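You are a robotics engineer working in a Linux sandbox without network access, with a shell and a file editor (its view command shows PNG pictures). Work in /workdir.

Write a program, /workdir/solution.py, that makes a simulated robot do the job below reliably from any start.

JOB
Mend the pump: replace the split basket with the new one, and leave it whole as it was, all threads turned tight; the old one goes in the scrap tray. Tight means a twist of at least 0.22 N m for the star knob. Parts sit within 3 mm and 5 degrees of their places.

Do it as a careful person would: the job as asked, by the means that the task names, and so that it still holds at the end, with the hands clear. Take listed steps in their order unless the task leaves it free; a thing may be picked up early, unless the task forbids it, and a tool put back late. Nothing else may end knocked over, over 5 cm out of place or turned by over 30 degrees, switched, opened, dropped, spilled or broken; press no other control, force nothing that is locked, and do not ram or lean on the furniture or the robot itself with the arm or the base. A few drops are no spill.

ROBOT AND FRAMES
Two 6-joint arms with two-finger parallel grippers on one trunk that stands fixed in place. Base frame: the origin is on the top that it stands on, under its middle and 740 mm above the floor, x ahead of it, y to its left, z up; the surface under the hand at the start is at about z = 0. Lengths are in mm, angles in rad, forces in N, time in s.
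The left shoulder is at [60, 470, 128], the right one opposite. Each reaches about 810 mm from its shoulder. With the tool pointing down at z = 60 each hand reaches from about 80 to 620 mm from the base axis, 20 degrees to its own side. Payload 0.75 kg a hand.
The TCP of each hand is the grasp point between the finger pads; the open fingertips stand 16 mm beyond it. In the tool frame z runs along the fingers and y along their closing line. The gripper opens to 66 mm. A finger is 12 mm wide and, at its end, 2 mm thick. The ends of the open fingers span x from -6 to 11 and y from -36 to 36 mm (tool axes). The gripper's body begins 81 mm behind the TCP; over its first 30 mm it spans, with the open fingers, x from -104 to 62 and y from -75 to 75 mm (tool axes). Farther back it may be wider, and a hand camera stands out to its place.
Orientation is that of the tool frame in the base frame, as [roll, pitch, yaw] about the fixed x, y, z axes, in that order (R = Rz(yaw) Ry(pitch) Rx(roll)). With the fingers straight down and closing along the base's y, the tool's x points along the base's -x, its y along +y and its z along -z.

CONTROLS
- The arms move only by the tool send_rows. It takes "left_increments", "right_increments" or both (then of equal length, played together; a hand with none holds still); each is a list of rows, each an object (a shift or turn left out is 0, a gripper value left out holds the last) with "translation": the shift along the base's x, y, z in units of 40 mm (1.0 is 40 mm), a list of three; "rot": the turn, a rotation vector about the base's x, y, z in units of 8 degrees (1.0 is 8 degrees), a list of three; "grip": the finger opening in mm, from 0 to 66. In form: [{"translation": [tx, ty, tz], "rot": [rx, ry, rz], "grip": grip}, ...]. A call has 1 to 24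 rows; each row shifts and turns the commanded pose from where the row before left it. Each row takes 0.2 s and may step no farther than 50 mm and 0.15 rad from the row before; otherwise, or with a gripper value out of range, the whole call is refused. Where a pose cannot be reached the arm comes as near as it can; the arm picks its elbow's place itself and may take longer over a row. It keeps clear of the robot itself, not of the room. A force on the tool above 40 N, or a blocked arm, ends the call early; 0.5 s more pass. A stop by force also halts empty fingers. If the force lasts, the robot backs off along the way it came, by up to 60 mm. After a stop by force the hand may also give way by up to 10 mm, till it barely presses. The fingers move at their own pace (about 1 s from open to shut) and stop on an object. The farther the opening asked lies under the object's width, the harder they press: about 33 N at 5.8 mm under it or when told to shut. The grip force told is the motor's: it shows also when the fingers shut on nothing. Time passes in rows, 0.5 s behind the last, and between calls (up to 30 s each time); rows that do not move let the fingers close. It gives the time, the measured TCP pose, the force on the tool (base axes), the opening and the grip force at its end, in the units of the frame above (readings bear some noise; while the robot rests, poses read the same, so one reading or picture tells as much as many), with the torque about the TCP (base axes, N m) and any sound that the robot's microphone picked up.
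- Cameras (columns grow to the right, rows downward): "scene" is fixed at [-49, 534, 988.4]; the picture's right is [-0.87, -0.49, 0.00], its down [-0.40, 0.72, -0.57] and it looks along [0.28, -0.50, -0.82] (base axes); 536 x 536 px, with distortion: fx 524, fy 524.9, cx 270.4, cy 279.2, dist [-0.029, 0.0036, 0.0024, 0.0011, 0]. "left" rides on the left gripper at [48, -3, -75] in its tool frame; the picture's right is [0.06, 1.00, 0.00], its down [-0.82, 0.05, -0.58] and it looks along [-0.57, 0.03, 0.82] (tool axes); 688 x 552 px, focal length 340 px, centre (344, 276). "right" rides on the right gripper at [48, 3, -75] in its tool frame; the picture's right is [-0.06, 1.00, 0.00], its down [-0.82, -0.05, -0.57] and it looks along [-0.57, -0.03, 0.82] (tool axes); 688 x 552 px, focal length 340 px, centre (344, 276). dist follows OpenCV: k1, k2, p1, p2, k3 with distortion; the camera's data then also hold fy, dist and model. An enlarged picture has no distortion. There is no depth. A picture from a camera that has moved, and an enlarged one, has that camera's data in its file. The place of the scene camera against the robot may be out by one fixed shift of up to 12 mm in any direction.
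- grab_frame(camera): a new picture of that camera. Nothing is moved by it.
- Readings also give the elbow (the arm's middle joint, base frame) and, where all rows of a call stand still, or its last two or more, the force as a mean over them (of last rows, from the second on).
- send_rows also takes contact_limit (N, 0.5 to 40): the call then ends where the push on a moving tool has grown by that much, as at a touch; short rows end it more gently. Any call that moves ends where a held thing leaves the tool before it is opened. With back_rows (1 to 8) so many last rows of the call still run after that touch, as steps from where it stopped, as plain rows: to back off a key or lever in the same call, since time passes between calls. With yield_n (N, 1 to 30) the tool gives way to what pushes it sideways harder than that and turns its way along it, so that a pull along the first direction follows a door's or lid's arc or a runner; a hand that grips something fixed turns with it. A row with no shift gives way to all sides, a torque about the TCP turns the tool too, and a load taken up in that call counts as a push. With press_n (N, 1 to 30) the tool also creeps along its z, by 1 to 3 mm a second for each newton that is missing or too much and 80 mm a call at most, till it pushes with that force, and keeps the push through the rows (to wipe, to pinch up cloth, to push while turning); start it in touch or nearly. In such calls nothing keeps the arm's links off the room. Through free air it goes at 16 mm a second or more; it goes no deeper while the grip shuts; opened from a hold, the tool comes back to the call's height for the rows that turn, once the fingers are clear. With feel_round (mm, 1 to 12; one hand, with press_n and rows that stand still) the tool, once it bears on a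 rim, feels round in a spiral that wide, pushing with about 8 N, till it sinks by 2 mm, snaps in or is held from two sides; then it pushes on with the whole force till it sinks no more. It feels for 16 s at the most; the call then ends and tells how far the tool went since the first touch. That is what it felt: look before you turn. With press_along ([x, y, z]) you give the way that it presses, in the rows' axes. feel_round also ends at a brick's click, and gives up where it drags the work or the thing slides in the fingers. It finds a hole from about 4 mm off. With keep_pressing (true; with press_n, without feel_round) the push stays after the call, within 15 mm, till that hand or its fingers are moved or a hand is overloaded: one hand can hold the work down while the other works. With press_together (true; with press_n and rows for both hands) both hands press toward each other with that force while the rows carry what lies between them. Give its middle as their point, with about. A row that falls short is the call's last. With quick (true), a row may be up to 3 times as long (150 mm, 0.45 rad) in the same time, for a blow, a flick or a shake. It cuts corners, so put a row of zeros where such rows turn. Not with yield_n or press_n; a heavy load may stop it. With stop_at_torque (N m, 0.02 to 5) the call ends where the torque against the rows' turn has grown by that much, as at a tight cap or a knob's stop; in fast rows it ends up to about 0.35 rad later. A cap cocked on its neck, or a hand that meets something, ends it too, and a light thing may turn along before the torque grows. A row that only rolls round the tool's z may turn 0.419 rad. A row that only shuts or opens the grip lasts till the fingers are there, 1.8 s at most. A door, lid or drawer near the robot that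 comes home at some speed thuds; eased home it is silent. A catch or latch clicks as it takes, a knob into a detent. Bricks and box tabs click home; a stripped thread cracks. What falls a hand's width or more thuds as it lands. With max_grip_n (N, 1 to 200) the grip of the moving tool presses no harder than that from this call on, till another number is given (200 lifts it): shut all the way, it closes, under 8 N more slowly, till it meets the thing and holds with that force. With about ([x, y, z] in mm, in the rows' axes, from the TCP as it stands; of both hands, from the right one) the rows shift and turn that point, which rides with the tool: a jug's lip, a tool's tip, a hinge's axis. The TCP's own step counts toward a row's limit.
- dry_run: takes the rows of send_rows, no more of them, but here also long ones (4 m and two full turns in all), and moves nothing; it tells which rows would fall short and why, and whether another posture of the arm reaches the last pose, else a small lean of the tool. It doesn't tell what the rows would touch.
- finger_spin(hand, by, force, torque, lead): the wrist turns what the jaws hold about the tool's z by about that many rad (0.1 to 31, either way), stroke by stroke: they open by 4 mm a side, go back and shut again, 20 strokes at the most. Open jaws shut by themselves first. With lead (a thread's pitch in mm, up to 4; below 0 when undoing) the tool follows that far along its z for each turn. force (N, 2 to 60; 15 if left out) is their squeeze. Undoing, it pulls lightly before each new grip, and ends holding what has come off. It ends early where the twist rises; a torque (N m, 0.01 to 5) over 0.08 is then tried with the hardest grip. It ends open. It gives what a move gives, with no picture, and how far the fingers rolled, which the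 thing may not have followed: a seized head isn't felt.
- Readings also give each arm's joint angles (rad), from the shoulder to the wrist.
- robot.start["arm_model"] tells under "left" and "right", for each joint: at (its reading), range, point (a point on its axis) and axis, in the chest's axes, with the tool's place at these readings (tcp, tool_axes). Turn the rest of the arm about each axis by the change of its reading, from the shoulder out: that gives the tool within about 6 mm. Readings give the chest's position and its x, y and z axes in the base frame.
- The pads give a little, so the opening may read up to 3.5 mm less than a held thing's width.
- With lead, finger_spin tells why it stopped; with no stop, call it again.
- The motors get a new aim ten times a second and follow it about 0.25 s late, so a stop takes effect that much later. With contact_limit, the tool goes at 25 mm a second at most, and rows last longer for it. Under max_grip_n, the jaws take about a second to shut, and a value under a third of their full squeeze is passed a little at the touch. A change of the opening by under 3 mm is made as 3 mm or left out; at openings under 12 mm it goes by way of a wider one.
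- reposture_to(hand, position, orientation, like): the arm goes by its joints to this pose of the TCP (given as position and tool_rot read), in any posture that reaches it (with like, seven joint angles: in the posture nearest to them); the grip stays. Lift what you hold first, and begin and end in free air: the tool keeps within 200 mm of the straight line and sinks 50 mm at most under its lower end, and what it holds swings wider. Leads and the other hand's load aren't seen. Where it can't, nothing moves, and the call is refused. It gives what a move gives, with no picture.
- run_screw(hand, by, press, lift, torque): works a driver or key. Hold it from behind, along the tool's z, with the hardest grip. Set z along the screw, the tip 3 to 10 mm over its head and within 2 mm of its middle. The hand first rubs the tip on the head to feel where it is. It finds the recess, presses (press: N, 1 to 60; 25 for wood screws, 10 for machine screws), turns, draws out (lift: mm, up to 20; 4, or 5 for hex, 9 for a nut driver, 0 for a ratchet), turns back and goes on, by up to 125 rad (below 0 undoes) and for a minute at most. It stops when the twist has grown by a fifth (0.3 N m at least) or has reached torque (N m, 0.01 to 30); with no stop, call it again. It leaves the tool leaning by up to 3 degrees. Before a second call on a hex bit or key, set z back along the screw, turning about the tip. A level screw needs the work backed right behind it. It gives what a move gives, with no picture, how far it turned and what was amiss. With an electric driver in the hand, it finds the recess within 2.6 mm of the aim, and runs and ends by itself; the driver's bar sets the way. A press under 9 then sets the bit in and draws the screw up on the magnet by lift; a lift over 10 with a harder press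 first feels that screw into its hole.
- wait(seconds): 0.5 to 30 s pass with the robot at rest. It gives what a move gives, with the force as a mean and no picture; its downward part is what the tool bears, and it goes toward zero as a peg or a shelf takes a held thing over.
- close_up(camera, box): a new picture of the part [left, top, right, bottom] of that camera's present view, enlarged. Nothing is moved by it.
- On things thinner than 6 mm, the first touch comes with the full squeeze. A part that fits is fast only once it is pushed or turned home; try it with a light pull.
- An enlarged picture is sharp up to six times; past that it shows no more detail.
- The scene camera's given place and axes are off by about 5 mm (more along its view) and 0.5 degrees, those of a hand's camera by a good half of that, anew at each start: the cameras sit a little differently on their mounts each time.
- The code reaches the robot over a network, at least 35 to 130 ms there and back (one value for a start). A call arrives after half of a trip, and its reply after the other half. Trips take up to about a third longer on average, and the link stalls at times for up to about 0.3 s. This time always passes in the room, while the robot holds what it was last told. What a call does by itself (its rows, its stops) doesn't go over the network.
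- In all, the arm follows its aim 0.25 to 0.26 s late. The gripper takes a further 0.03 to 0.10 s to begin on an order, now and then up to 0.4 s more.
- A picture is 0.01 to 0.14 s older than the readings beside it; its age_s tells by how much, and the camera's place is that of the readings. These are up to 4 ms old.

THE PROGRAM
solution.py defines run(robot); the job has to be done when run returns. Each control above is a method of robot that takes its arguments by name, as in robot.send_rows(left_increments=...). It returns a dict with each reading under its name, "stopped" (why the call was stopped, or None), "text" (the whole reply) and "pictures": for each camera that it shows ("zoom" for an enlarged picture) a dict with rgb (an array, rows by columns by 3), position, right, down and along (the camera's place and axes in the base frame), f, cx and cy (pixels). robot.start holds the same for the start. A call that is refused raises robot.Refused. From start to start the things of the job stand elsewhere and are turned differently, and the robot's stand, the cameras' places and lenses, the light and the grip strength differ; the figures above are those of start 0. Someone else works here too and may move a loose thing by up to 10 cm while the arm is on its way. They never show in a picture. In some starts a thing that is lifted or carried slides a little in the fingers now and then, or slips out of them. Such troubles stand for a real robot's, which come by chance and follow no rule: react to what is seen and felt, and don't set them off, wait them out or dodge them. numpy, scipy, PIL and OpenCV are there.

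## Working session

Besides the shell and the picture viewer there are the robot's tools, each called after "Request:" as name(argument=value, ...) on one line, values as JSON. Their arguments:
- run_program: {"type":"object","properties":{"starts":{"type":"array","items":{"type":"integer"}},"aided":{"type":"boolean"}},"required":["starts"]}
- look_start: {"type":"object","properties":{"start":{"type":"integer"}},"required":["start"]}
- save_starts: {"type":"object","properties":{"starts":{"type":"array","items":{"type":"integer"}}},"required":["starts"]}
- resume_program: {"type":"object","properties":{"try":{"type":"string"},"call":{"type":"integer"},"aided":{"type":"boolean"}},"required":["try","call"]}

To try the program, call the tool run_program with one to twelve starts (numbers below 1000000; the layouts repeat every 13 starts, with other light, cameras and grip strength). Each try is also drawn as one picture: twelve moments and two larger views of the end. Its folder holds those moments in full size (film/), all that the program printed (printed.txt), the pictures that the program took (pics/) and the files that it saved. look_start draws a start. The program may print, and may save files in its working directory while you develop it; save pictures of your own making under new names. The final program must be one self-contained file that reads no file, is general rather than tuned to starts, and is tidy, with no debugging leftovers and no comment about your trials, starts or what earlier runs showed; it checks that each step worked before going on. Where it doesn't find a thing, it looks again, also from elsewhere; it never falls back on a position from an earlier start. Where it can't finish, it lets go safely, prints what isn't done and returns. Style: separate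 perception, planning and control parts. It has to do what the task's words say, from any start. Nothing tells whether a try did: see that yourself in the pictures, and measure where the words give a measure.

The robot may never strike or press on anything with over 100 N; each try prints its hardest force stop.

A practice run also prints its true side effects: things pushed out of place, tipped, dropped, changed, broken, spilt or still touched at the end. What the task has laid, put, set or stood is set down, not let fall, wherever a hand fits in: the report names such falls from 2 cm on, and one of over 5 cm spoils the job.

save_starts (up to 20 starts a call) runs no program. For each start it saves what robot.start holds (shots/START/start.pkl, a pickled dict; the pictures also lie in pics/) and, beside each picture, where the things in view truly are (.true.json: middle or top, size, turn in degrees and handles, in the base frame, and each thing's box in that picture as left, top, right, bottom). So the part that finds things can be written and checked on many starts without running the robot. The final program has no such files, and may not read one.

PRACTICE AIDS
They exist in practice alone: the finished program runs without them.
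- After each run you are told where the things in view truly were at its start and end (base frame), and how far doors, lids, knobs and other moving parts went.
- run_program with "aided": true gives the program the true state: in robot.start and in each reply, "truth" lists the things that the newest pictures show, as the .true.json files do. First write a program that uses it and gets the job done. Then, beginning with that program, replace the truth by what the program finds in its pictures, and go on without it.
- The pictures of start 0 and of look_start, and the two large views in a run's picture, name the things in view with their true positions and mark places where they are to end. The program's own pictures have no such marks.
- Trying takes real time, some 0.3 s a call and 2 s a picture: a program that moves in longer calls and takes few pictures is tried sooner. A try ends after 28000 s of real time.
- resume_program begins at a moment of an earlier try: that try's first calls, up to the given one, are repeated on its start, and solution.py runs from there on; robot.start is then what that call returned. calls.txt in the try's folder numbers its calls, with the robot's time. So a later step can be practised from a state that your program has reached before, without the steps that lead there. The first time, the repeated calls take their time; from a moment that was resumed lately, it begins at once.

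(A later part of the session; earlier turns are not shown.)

```bash
cd /workdir; cat src/m_hand.py
```

```text
# =============================================================================
# Control: what one hand does with its camera and its fingers
# =============================================================================

NUDGED, SET_DOWN, MOVED, GUESSED = (1.5, 0.5), (4, 2), (12, 5), (25, 6)     # how far a thing may be off: mm, degrees
FIRM, STRONG, MEDIUM, LIGHT, FAINT = 200, 20, 12, 8, 2                      # grips, N
SNUG, TIGHT = 0.14, 0.42                                                    # twists on a knob, N m


def fit_part(view, kind, frame, doubt, pivot, others=(), radius=15):
    """Fit a part whose pose is roughly known; a knob may be turned any way."""
    turns = (0, -20, 20) if kind is STAR_KNOB else (0,)
    return best_of([search_shape(view, kind.shape, frame @ upright(0, 0, 0, turn * DEG), doubt, pivot, others, radius)
                    for turn in turns])


class Hand:
    def __init__(self, arm, world, planner):
        self.arm, self.side, self.world, self.planner = arm, arm.side, world, planner
        self.part = self.hold = None    # what is held, and its pose in the tool's frame

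    # --- going ---

    def points(self):
        """Points on the hand and its load, in the tool's frame."""
        load = [] if self.part is None else [transform(self.hold, self.part.kind.shape.skin())]
        return np.vstack([hand_points(self.arm.opening)] + load)

    def way_to(self, goal):
        return self.planner.route(self.side, self.arm.tool, goal, self.points(), self.world.things() + NO_GO)

    def travel(self, goal):
        """Go to a pose, clear of everything."""
        route = self.way_to(goal)
        if not route:
            raise Mishap(f"the {self.side} hand has no clear way")
        self.arm.sweep(route)

    def rest(self, swing=0.0):
        goal = self.planner.rest_pose(self.side, swing)
        if length(difference(goal, self.arm.tool) * [1, 1, 1, 200, 200, 200]) > 45:
            self.travel(goal)

    def look_at(self, point, distance):
        for goal in self.planner.look_poses(self.side, point, distance):
            route = self.way_to(goal)
            if route:
                self.arm.sweep(route)
                return self.view()
        raise Mishap(f"the {self.side} hand can't get a look")

    # --- seeing ---

    def view(self):
        """A new picture, from which the hold of a held part is corrected."""
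        view = self.arm.view()
        if self.part is not None:
            self.see_hold(view)
        return view

    def see_hold(self, view):
        tool, kind = self.arm.tool, self.part.kind
        if self.arm.opening < kind.width - 6:
            raise Mishap(f"the {self.part.name} slipped out of the fingers")
        axes = np.kron(np.eye(2), (tool @ self.hold)[:3, :3] @ level_axes(inverse(self.hold)))
        doubt = axes @ spread(0.6 if kind is CLAMP_BAR else 2.5, 0.5, 3, 1, 4, 1) @ axes.T
        if kind is STAR_KNOB:
            doubt += spread(0, 0, 0, 2, 2, 12)
        fit = fit_part(view, kind, tool @ self.hold, doubt, transform(tool @ self.hold, UP * kind.handle), radius=30)
        if fit.is_good(0.5):
            self.hold = inverse(tool) @ fit.frame
        return fit.is_good(0.5)

    def in_the_way(self, part=None):
        """What may hide a loose part, or else the pump, as (shape, frame) pairs."""
        things = self.world.loose() if part is None else self.world.things(part)
        held = [] if self.part is None else [(self.part.kind.shape, self.arm.tool @ self.hold)]
        return [(things, np.eye(4))] + held

    def see_pump(self, view, drifts=(NUDGED,), guess=None, but=None):
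        """Correct the pump's place; tells whether the picture shows it."""
        for drift in drifts:
            frame = self.arm.locate(view, self.world.pump_shape(but), self.world.pump if guess is None else guess,
                                    drift, self.in_the_way())
            if frame is not None:
                self.world.pump = frame
                return True
        return False

    def see_loose(self, view, part, drift=MOVED, guess=None):
        """Correct the place of a part that is not on its seat; tells whether the picture shows it."""
        if guess is None and part.fallen:
            fit = fit_freely(view, part.kind, part.frame, self.in_the_way(part), 60)
            frame = fit.frame if fit.is_good(part.kind.support) else None
        else:
            frame, others = part.frame if guess is None else guess, self.in_the_way(part)
            if part.kind is STRAINER_BASKET and drift != SET_DOWN:
                frame = frame @ handle_turn(view, self.arm.match(view, BASKET, frame, drift, others)[0].frame)
            frame = self.arm.locate(view, part.kind.shape, frame, drift, others, part.kind.support)
        if frame is not None:
            part.frame = frame
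        return frame is not None

    def see_mount(self, view, part, doubt):
        """Correct where a part sits on the pump; tells whether the picture shows it."""
        frame = self.world.frame_of(part)
        others = [(self.world.pump_shape(part), self.world.pump)]
        fit = fit_part(view, part.kind, frame, doubt, transform(frame, UP * part.kind.handle), others)
        if fit.is_good(0.55):
            part.mount = inverse(self.world.pump) @ fit.frame
        return fit.is_good(0.55)

    def see_closely(self, part):
        """Correct the place of a part that is under the hand."""
        view = self.view()
        if part.mount is None:
            seen = self.see_loose(view, part, SET_DOWN)
        else:
            self.see_pump(view)
            seen = self.see_mount(view, part, spread(1.5, 1.5, 1, 0.3, 0.3, 12 if part.kind is STAR_KNOB else 1))
        if not seen:
            raise Mishap(f"the {part.name} is not where it was")

    # --- taking ---

    def reach(self, part, hold):
        """Put the open fingers round a part; gives the tool's axes there."""
        arm, world, kind = self.arm, self.world, part.kind
        before = world.frame_of(part)
        arm.grip(opening_for(part))
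        self.travel(backed(before @ inverse(hold)))
        self.see_closely(part)
        frame = world.frame_of(part)
        shift = transform(frame, UP * kind.handle) - transform(before, UP * kind.handle)
        grasp = frame @ inverse(hold) if part.flat else shifted(before @ inverse(hold), shift)
        arm.settle(backed(grasp), 3.0, tries=2)
        for _ in range(2):
            arm.glide(grasp, 8)
            if arm.tool[2, 3] < grasp[2, 3] + 6:
                break
        else:
            raise Mishap(f"the fingers met something at the {part.name}")
        arm.settle(grasp, 1.0, pad_of(kind), tries=4)
        return grasp[:3, :3]

    def clasp(self, part, force):
        """Shut the fingers on a part; gives the hold."""
        hold = inverse(self.arm.tool) @ self.world.frame_of(part)
        if not part.kind.width - 4.5 <= self.arm.grip(0, force) <= part.width + 4.5:
            raise Mishap(f"the fingers missed the {part.name}")
        return shifted(hold, (0, -transform(hold, UP * part.kind.handle)[1], 0))

    def adopt(self, part, hold):
        self.part, self.hold, self.arm.load = part, hold, part.kind.weight
        part.frame, part.mount, part.tight, part.cramped = None, None, False, False

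    def lift(self, height, guarded):
        """Draw the held part straight up; where guarded, bit by bit, letting go if it is caught."""
        arm, name = self.arm, self.part.name
        start = arm.tool
        for rise in (7, 16, 28) if guarded else ():
            arm.glide(shifted(start, UP * rise), 5, free=False)
            if arm.tool[2, 3] < start[2, 3] + rise - 9:
                arm.glide(start, 5, free=False)
                self.let_go()
                raise Mishap(f"the {name} is caught")
        arm.glide(shifted(start, UP * height), 10)

    def take(self, part, hold):
        on_pump, raised = part.mount is not None, self.world.frame_of(part)[2, 3] > RIM_Z / 2
        axes = self.reach(part, hold)
        if on_pump and part.kind is STAR_KNOB:
            Knobwork(self, part, axes).unscrew()
        else:
            self.adopt(part, self.clasp(part, FIRM))
            self.lift(lift_for(part, on_pump), on_pump or raised)
        self.view()

    def come_clear(self, part):
        """Get away from the work on a part after a mishap, with the part if it is still held."""
        arm = self.arm
        if self.part is not None and arm.grip(0, FIRM) < part.kind.width - 6:
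            self.let_go()
        if self.part is None:
            arm.grip(OPEN)
            if arm.tool[2, 3] < 300:
                self.withdraw()
            return
        frame = arm.tool @ self.hold
        on_pump = length((frame - self.world.pump @ part.seat)[:2, 3]) < 40
        rise = (part.seat[2, 3] if on_pump else 0.0) + lift_for(part, on_pump) - frame[2, 3]
        if rise > 5:
            self.lift(rise, on_pump and rise > 28)
        self.view()

    # --- putting ---

    def over(self, frame, height):
        """The tool pose that holds the part so high over frame."""
        return shifted(frame, UP * height) @ inverse(self.hold)

    def height_over(self, frame):
        return (self.arm.tool @ self.hold)[2, 3] - frame[2, 3]

    def lower(self, frame, beyond):
        """Lower the held part toward frame, and up to beyond mm past it, till it bears; gives its height over frame."""
        height = aim = self.height_over(frame)
        while aim > -beyond and height - aim < 4 + np.clip(height - 1, 0, 3):
            aim = min(aim, height + 2) - 3
            self.arm.glide(self.over(frame, aim), 4, free=False)
            height = self.height_over(frame)
        return height

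    def let_go(self):
        """Open the fingers; gives where the part was."""
        frame, part = self.arm.tool @ self.hold, self.part
        self.arm.relax()
        self.arm.grip(min(OPEN, max(self.arm.opening + 16, opening_for(part))))
        self.part, self.hold, self.arm.load, part.trail = None, None, 0.0, frame[:3, 3]
        return frame

    def withdraw(self):
        self.arm.glide(backed(self.arm.tool))

    def hover(self, places, on_pump):
        """Carry the held part to over the first of the places to which there is a way; gives that one."""
        for frame in places[:12]:
            route = self.way_to(self.over(frame, lift_for(self.part, on_pump) + (0 if on_pump else frame[2, 3])))
            if route:
                self.arm.sweep(route)
                return frame
        raise Mishap(f"the {self.side} hand can't get to a place for the {self.part.name}")

    def set_down(self, frame):
        """Stand the held part on the table or in the tray."""
        part = self.part
        self.view()
        self.arm.glide(self.over(frame, 12))
        if not -14 < self.lower(frame, 22) < 10:
            self.world.table.rule_out(frame[:3, 3])
            raise Mishap(f"the {part.name} finds no stand there")
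        part.frame = levelled(self.let_go(), frame[2, 3])
        self.withdraw()

    def fit_on(self, frame):
        """Put the held part on the pump."""
        arm, world, part, kind = self.arm, self.world, self.part, self.part.kind
        mount = shifted(inverse(world.pump) @ frame, UP * THREAD * (kind is STAR_KNOB))
        self.see_pump(self.view(), (NUDGED, MOVED))
        for offset in ((0, 0), (1, 0), (-1, 0), (0, 0), (2, 0), (-2, 0), (0, 1), (0, -1), (1, 1), (-1, -1), (1, -1), (-1, 1)):
            arm.settle(self.over(world.pump @ mount, self.height_over(world.pump @ mount)), 3.0, tries=1)
            arm.glide(self.over(world.pump @ mount, kind.entry + 5), 8)
            self.see_pump(self.view())
            frame = shifted(world.pump @ mount, level_axes(arm.tool)[:, :2] @ offset * 1.4 * kind.play)
            arm.settle(self.over(frame, kind.entry + 3), 0.7 * kind.play, self.hold[:3, 3])
            if self.lower(frame, 8) < min(4.0, 0.6 * kind.entry):
                part.mount = mount
                if kind is not STAR_KNOB:
                    self.let_go()
                    return self.withdraw()
                if Knobwork(self, part, arm.tool[:3, :3]).takes_thread():
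                    return self.screw_home(part, True)
        raise Mishap(f"the {part.name} does not go into its place")

    def screw_home(self, knob, on_thread):
        """Screw down a knob that is on its stud; if it turns out not to be on the thread, it is left in the hand."""
        holds = self.planner.holds(self.side, knob, self.world.frame_of(knob), True)
        if not holds:
            raise Mishap("the star knob is out of reach")
        work = Knobwork(self, knob, self.reach(knob, holds[0][1]))
        if on_thread or not work.comes_off():
            work.screw()
            self.withdraw()


class Knobwork:
    """A hand at a knob on its stud.  Its turn counts clockwise from above, from the tool axes of the grasp."""

    def __init__(self, hand, knob, axes):
        self.hand, self.arm, self.world, self.knob, self.axes = hand, hand.arm, hand.world, knob, axes
        self.swing = hand.planner.swing(hand.side, self.world.frame_of(knob), axes)
        self.unseen = 0.0   # how far the knob has been turned since the last look at it

    @property
    def turn(self):
        return wrap(bearing(self.axes[:, 1]) - bearing(self.arm.tool[:3, 1]))

    def grasp(self, turn):
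        return grasp_of(STAR_KNOB, self.world.frame_of(self.knob), turn_z(-turn) @ self.axes)

    def spin(self, turn, pace=0.41, press=0.0, **options):
        """Bring the hand round the knob's axis to a turn; tells whether a torque limit ended that."""
        if hangs_straight(self.axes):
            return self.arm.roll(turn - self.turn, pace, **options)
        return self.arm.orbit(self.world.frame_of(self.knob)[:3, 3], turn - self.turn, pace, press, **options)

    def look(self):
        """Correct the pump's place by the knob's, and the knob's height where the count of its turns is clearly wrong."""
        knob, before = self.knob, self.knob.mount
        if not self.hand.see_mount(self.hand.view(), knob, spread(1.5, 1.5, 2, 0.1, 0.1, 12)):
            raise Mishap("the star knob is not where it was")
        shift = self.world.pump[:3, :3] @ (knob.mount - before)[:3, 3]
        self.world.pump = shifted(self.world.pump, shift * (1, 1, 0))
        knob.mount = upright(*before[:2, 3], before[2, 3] + shift[2] * (abs(shift[2]) > 2.5), yaw_of(knob.mount))
        self.unseen = 0.0

    def regrip(self, turn):
        """Let go and bring the open fingers round to a turn."""
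        self.spin(turn, grip=opening_for(self.knob))
        if self.unseen > 1.5 * TURN:
            self.look()
        self.arm.settle(self.grasp(turn), 1.3, tries=3)

    def stroke(self, turn, force, limit, pace=0.41, press=0.0):
        """Grip the knob and go to a turn, or till the twist has grown by limit; gives the angle and whether it has."""
        knob, before = self.knob, self.turn
        stiff = self.spin(turn, pace, press, grip=0, max_grip_n=force, stop_at_torque=limit)
        if abs(self.arm.opening - STAR_KNOB.width) > 4.5:
            raise Mishap("the fingers missed the star knob")
        angle = self.turn - before
        height = np.clip(knob.mount[2, 3] - angle * PITCH / TURN, KNOB_Z, KNOB_Z + THREAD)
        knob.mount = levelled(knob.mount @ upright(0, 0, 0, -angle), height)
        centred = length((self.arm.tool - self.grasp(self.turn))[:2, 3]) < 3
        self.unseen += abs(angle) if centred else math.inf
        return abs(angle), stiff

    def comes_off(self):
        """Draw the knob up with a grip too faint to lift the pump; tells whether it is still in the fingers then."""
        hand, arm, knob = self.hand, self.arm, self.knob
        start, hold = arm.tool, hand.clasp(knob, FAINT)
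        with suppress(Mishap):
            arm.glide(shifted(start, UP * 27), 5, free=False)
        if arm.tool[2, 3] > start[2, 3] + 21 and arm.opening > STAR_KNOB.width - 3:
            hand.adopt(knob, hold)
            arm.grip(0, FIRM)
            return True
        arm.grip(opening_for(self.knob))
        self.unseen = math.inf
        return False

    def takes_thread(self):
        """Start the held knob, which is pressed on its stud, on the thread; where it doesn't take, it is held over it."""
        self.hand.part = None
        self.stroke(0.6, FIRM, TIGHT, 0.2, 2.0)
        self.arm.relax()
        return not self.comes_off()

    def unscrew(self):
        """Turn the knob off its stud, never letting go of it where it may be free; ends holding it."""
        left, unsure = (KNOB_Z + THREAD - self.knob.mount[2, 3]) / PITCH * TURN + 0.8, 1.6
        if left < 1.5 * TURN and self.comes_off():
            return
        turned = 0.0
        while turned < 2.5 * THREAD / PITCH * TURN:
            start, last = min(left, self.swing), left < max(self.swing, unsure + 0.2)
            self.regrip(start)
            angle, stiff = self.stroke(0.0 if last else max(-self.swing, start - left + unsure),
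                                       *((STRONG, 2.0) if turned < 2 else (LIGHT, TIGHT)))
            turned, left = turned + max(angle, 0.5), left - angle
            if last or stiff:
                if self.comes_off():
                    return
                left = max(left, 1.3)
        raise Mishap("the star knob does not come off")

    def screw(self):
        """Turn the knob down its thread and tighten it."""
        turned = 0.0
        while turned < 1.6 * THREAD / PITCH * TURN:
            self.regrip(-self.swing)
            left = (self.knob.mount[2, 3] - KNOB_Z) / PITCH * TURN
            angle, stiff = self.stroke(self.swing, MEDIUM, SNUG, 0.41 if left > 2 * self.swing + 0.5 else 0.11)
            turned += max(angle, 0.5)
            if (stiff or self.arm.twist > SNUG) and self.tighten():
                self.knob.tight = True
                return
        raise Mishap("the star knob does not go tight")

    def tighten(self):
        """Turn the knob slowly, grip by grip, till it stands the twist that is due; gives up if it still runs freely."""
        arm = self.arm
        self.unseen = math.inf
        for _ in range(6):
            self.regrip(0.0)
            arm.grip(0, FIRM)
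            twists = [0.0]
            while len(twists) <= 10 and twists[-1] < TIGHT:
                arm.roll(0.03)
                twists.append(arm.twist)
            if len(twists) <= 7:
                arm.grip(opening_for(self.knob))
                return True
            if max(twists[-3:]) < SNUG:
                break
        return False
```

```bash
cd /workdir; cat src/n_scout.py src/z_main.py
```

```text
# =============================================================================
# Control: finding things
# =============================================================================


class Scout:
    """Finds things: any camera may guess where one is, a hand's camera makes sure."""

    MIDDLE = np.array([200.0, 0.0, 0.0])

    def __init__(self, robot, world, hands):
        self.robot, self.world, self.hands = robot, world, hands
        self.shift = np.zeros(3)    # of the scene camera from its given place
        self.hand = None            # the one at work
        self.reviewed = None        # the overview in which things were last checked

    def engage(self, side):
        """A hand, once the other one is out of its way."""
        for other in self.hands.values():
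            if other.side != side:
                other.rest()
        self.hand = self.hands[side]
        return self.hand

    def nearest(self, point):
        return min(self.hands, key=lambda side: length(point - self.hands[side].arm.chain.shoulder))

    def overview(self):
        """A new picture from the scene camera, with the arms masked out."""
        view = View(self.robot.grab_frame(camera="scene")["pictures"]["scene"])
        view.frame = shifted(view.frame, self.shift)
        for hand in self.hands.values():
            _, joints, tool = hand.arm.chain.links(hand.arm.q)
            marks = np.vstack([np.linspace(joints[1], joints[2], 7), np.linspace(joints[2], joints[3], 7)])
            for first in range(len(marks) - 1):
                view.block(marks[first:first + 2], 45)
            view.block(transform(tool, hand.points()))
        return view

    def views(self, near):
        """Pictures to search in, each with the middle and half the side of the area that it is good for."""
        if near is not None:
            with suppress(Mishap):
                yield self.engage(self.nearest(near)).look_at(near * (1, 1, 0), 400), near * (1, 1, 0), 250
        for hand in self.hands.values():
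            hand.rest()
        if self.reviewed is not None:
            yield self.overview().changed_since(self.reviewed), self.MIDDLE, 520
        yield self.overview(), self.MIDDLE, 520
        for swing in (40, 0, 75):
            for side in self.hands:
                hand = self.engage(side)
                hand.rest(swing * DEG)
                view = hand.view()
                yield view, (view.eye + 350 * view.frame[:3, 2]) * (1, 1, 0), 300
            yield self.overview(), self.MIDDLE, 520
        for side, hand in self.hands.items():
            shoulder = hand.arm.chain.shoulder * (1, 1, 0)
            point = shoulder + (110, -math.copysign(110, shoulder[1]), 0)
            with suppress(Mishap):
                yield self.engage(side).look_at(point, 400), point, 250

    def guesses(self, shape, period, near, taken=()):
        """Frames at which a shape seems to stand, away from the taken ones, as long as there are views."""
        for view, centre, half in self.views(near):
            for fit in candidates(view, shape, period, centre, half, taken)[:2]:
                if fit.is_good(0.35, 16):
                    yield levelled(fit.frame, 0.0)

    def find_pump(self, side=None, but=None):
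        """Make sure of the pump's place, with the given hand if the pump is still there; but is a part that may be off it."""
        world = self.world
        if side is not None:
            hand = self.engage(side)
            if hand.see_pump(hand.look_at(transform(world.pump, UP * 200), 260), (NUDGED, MOVED), but=but):
                return
        for guess in self.guesses(world.pump_shape(but), TURN, None if side is None else world.pump[:3, 3]):
            hand = self.engage(self.nearest(guess[:3, 3]))
            with suppress(Mishap):
                if hand.see_pump(hand.look_at(transform(guess, UP * 200), 290), (GUESSED,), guess, but):
                    return
        raise Failure("the pump is nowhere to be seen")

    def find(self, part, side=None):
        """Make sure of the place of a part that is not on the pump."""
        def shows(side, guess, drift):
            hand, top = self.engage(side), transform(part.frame if guess is None else guess, 2 * part.kind.middle)
            with suppress(Mishap):
                return hand.see_loose(hand.look_at(top, 280), part, drift, guess)

        if part.frame is not None:
            part.trail = part.frame[:3, 3]
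            if shows(side or self.nearest(part.trail), None, MOVED):
                return
            if part.kind.leans:
                return self.search(part)
        for guess in self.guesses(part.kind.shape, part.kind.period, part.trail, self.world.twins(part)):
            if shows(self.nearest(guess[:3, 3]), guess, GUESSED):
                return
        raise Failure(f"the {part.name} is nowhere to be seen")

    def sightings(self, view, part, centre, half):
        """Fits of a part that may lie in any way up to half mm from centre, best first; its twin is masked out."""
        world = self.world
        for twin in world.twins(part):
            view.block(transform(twin, part.kind.shape.skin()), 3)
        return fallen_candidates(view, part.kind, world.landing_areas(part, centre, half), [(world.things(part), np.eye(4))])

    def inspect(self, part, point, support):
        """Look closely for a part near a point; gives the support that it has there, and takes in how it lies if that is enough."""
        world, hand = self.world, self.engage(self.nearest(point))
        view = hand.look_at(point, 230)
        if length((point - world.pump[:3, 3])[:2]) < 150:
            hand.see_pump(view, but=part)
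        fits = [fit_freely(view, part.kind, guess.frame, hand.in_the_way(part), 9) for guess in self.sightings(view, part, point, 100)[:4]]
        fits = by_merit(fit for fit in fits if fit.count > 0.3 * len(part.kind.whole.edges) and world.could_rest(part, fit.frame))
        if fits and fits[0].support >= support:
            frame = fits[0].frame
            world.note_landing(part, frame)
            if lean_of(frame) < 12 * DEG and frame[2, 3] < 12 and not part.cramped:
                hand.see_loose(view, part, GUESSED, levelled(frame, 0.0))
        return fits[0].support if fits else 0.0

    def search(self, part):
        """Find a part, from its trail outward, in whatever way it has come to rest; a poor match counts if there is no good one."""
        kind, tried = part.kind, {}
        for view, centre, half in self.views(part.trail):
            for guess in self.sightings(view, part, centre, half)[:6]:
                point = transform(guess.frame, kind.middle)
                if guess.is_good(0.45, 40) and self.world.table.clearance(point) > -30 and all(length(point - other) > 60 for other in tried):
                    tried[tuple(point)] = 0.0
                    with suppress(Mishap):
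                        tried[tuple(point)] = self.inspect(part, point, kind.proof)
                    if tried[tuple(point)] >= kind.proof:
                        return
        fair = kind.support + 0.05
        for point in sorted(tried, key=tried.get, reverse=True):
            if tried[point] >= fair and self.inspect(part, np.array(point), fair) >= fair:
                return
        raise Failure(f"the {part.name} is nowhere to be seen")

    def sees_on_pump(self, part):
        """Look at how a part sits on the pump; tells whether it is there."""
        view = self.hand.look_at(transform(self.world.frame_of(part), UP * part.kind.handle), 200)
        self.hand.see_pump(view, (NUDGED, MOVED), but=part)
        return self.hand.see_mount(view, part, spread(3, 3, 4, 3, 3, 4))

    def track(self, part):
        """Find out where a part is after a mishap."""
        world = self.world
        if world.frame_of(part) is not None:
            part.trail = world.frame_of(part)[:3, 3]
        if part.frame is None and length((part.trail - (world.pump @ part.seat)[:3, 3])[:2]) < 80:
            part.mount = part.seat
            self.find_pump(self.hand.side, part)
        self.search(part)

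    def review(self):
        """Follow, from the scene camera, things that have been moved; tells whether there were any."""
        world, view = self.world, self.overview()
        self.reviewed = view
        before = [world.pump] + [part.frame for part in world.parts]
        world.pump = followed(view, world.pump_shape(), TURN, world.pump, (), [(world.loose(), np.eye(4))])
        for part in world.parts:
            if part.frame is not None and not part.fallen:
                part.frame = followed(view, part.kind.shape, part.kind.period, part.frame, world.twins(part),
                                      [(world.things(part), np.eye(4))])
        return any(then is not now for then, now in zip(before, [world.pump] + [part.frame for part in world.parts]))

    @staticmethod
    def calibrate(hand):
        for swing in (20, 0, 50):
            hand.rest(swing * DEG)
            if hand.arm.calibrate():
                return
        raise Failure(f"the {hand.side} camera does not show its fingers")

    def survey(self):
        """Find the pump, the new basket and the tray."""
        world = self.world
        for side in self.hands:
            self.calibrate(self.engage(side))
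        self.find_pump()
        self.find_pump(max(self.hands, key=lambda side: side != self.nearest(world.pump[:3, 3])))
        for hand in self.hands.values():
            hand.rest()
        view = self.overview()
        fit = search_shape(view, world.pump_shape(), world.pump, spread(20, 20, 0.1, 0.01, 0.01, 0.01), radius=24)
        if fit.is_good(0.4):
            self.shift = (world.pump - fit.frame)[:3, 3]
        self.find(world.new)
        self.find(world.tray)

    def map_table(self, swings):
        """Add what the cameras show of the bare table, with each arm swung in by these angles (degrees)."""
        world = self.world
        for side in self.hands:
            hand = self.engage(side)
            for swing in swings:
                hand.rest(swing * DEG)
                for view, weight in ((self.overview(), 0.3), (hand.view(), 1.0)):
                    world.table.observe(view, weight, world.things(), world.things() + ROBOT)


# =============================================================================
# Control: the job
# =============================================================================


class Job:
    def __init__(self, robot):
        self.world = world = World()
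        arms = [Arm(robot, side) for side in ("left", "right")]
        self.planner = Planner(world, {arm.side: arm.chain for arm in arms})
        self.hands = {arm.side: Hand(arm, world, self.planner) for arm in arms}
        self.scout = Scout(robot, world, self.hands)
        self.steps = ([(part, ANYWHERE) for part in world.knobs + [world.bar, world.lid]] + [(world.old, TRAY_PLACE)]
                      + [(part, SEAT) for part in [world.new, world.lid, world.bar] + world.knobs])

    def run(self):
        self.prepare()
        self.work()
        self.scout.review()
        if not self.is_in_tray(self.world.old):
            self.steps.append((self.world.old, TRAY_PLACE))
            self.work()

    def work(self):
        while self.steps:
            self.bring(*self.steps[0])
            self.steps.pop(0)

    def prepare(self):
        self.scout.survey()
        for swings in ((45, 0), (90, 20)):
            self.scout.map_table(swings)
            if self.planner.keep_berths():
                return
        raise Failure("there is no room on the table for the parts")

    def bring(self, part, goal):
        """Carry a part, and put right what goes wrong, till it is seen at its goal."""
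        trouble = None
        for _ in range(12):
            try:
                if trouble is not None:
                    self.empty_hand(part)
                    self.scout.track(part)
                    trouble = None
                else:
                    self.carry(part, goal)
                if self.has_arrived(part, goal):
                    return
            except Mishap as mishap:
                trouble = mishap
        raise Failure(str(trouble or f"the {part.name} does not come to rest at its place"))

    def plan(self, part, goal):
        """The way to carry a part; where there is none, the table is looked over for more room, and then any hold will do."""
        way = self.planner.carry(part, goal)
        if way is None:
            self.scout.map_table((70, 35, 0))
            way = self.planner.carry(part, goal)
        if way is None and not part.fallen:
            part.cramped = True
            way = self.planner.carry(part, goal)
        if way is None:
            raise Failure(f"no hand can bring the {part.name} to the {goal}")
        return way

    def carry(self, part, goal):
        """Take a part to its goal, or a stage toward it."""
        scout = self.scout
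        scout.review()
        side = self.plan(part, goal).side
        if goal == TRAY_PLACE:
            scout.find(self.world.tray)
        if goal == SEAT or part.mount is not None:
            scout.find_pump(side)
        if part.mount is None:
            scout.find(part, side)
        way = self.plan(part, goal)
        hand, fallen = scout.engage(way.side), part.fallen
        if goal == SEAT and part.kind is STAR_KNOB and part.mount is not None and not part.tight:
            hand.screw_home(part, False)
        else:
            hand.take(part, way.hold)
        if hand.part is not None:
            self.put(hand, way.goal, way.relay)
            if fallen:
                scout.track(part)
            elif way.goal != SEAT:
                hand.see_closely(part)

    def put(self, hand, goal, place=None):
        """Bring the held part to a place at its goal, planning anew where things have been moved meanwhile."""
        for _ in range(3):
            places = [place] if place is not None else [frame for _, frame in self.planner.places(hand.side, hand.part, hand.hold, goal)]
            place = hand.hover(places, goal == SEAT)
            if not self.scout.review():
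                break
            place = None
        else:
            raise Mishap("things don't stay where they are")
        if goal == SEAT:
            hand.fit_on(place)
        else:
            hand.set_down(place)

    def empty_hand(self, part):
        hand = self.scout.hand
        hand.come_clear(part)
        if hand.part is not None:
            self.put(hand, ANYWHERE)

    def has_arrived(self, part, goal):
        if goal == SEAT:
            return part.mount is not None and (part.tight or part.kind is not STAR_KNOB) and self.is_seated(part)
        if part.frame is None or goal == ANYWHERE:
            return part.frame is not None and not part.fallen
        if length((part.frame - self.world.tray.frame)[:2, 3]) < 110:
            self.scout.find(self.world.tray, self.scout.hand.side)
        return self.is_in_tray(part)

    def is_in_tray(self, part):
        middle = within(self.world.tray.frame, transform(part.frame, part.kind.middle))
        return np.abs(middle[:2]).max() < 40 and middle[2] < 72

    def is_seated(self, part):
        """Look at how a part sits on the pump."""
        if not self.scout.sees_on_pump(part):
            raise Mishap(f"the {part.name} is not on the pump")
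        miss = difference(part.mount, part.seat)
        turn = wrap(yaw_of(part.mount) - yaw_of(part.seat), part.kind.period) if part.kind.flat else 0.0
        if length(miss[:2]) > 4.5 or abs(miss[2]) > 2.8 or max(lean_of(part.mount), abs(turn)) > 4 * DEG:
            return False
        part.mount, part.berth = levelled(part.mount, part.seat[2, 3]), None
        return True

    def leave(self):
        """Set down what is still held and take the hands away."""
        for _ in range(3 if self.steps and self.scout.hand is not None else 0):
            with suppress(Mishap, Failure):
                self.empty_hand(self.steps[0][0])
                break
        for hand in self.hands.values():
            with suppress(Mishap, Failure):
                hand.rest()


def run(robot):
    job = Job(robot)
    try:
        job.run()
    except (Failure, Mishap) as trouble:
        print(f"Stopped: {trouble}.")
        print("Not done: " + "; ".join(f"{part.name} to the {goal}" for part, goal in job.steps) + ".")
    job.leave()
```

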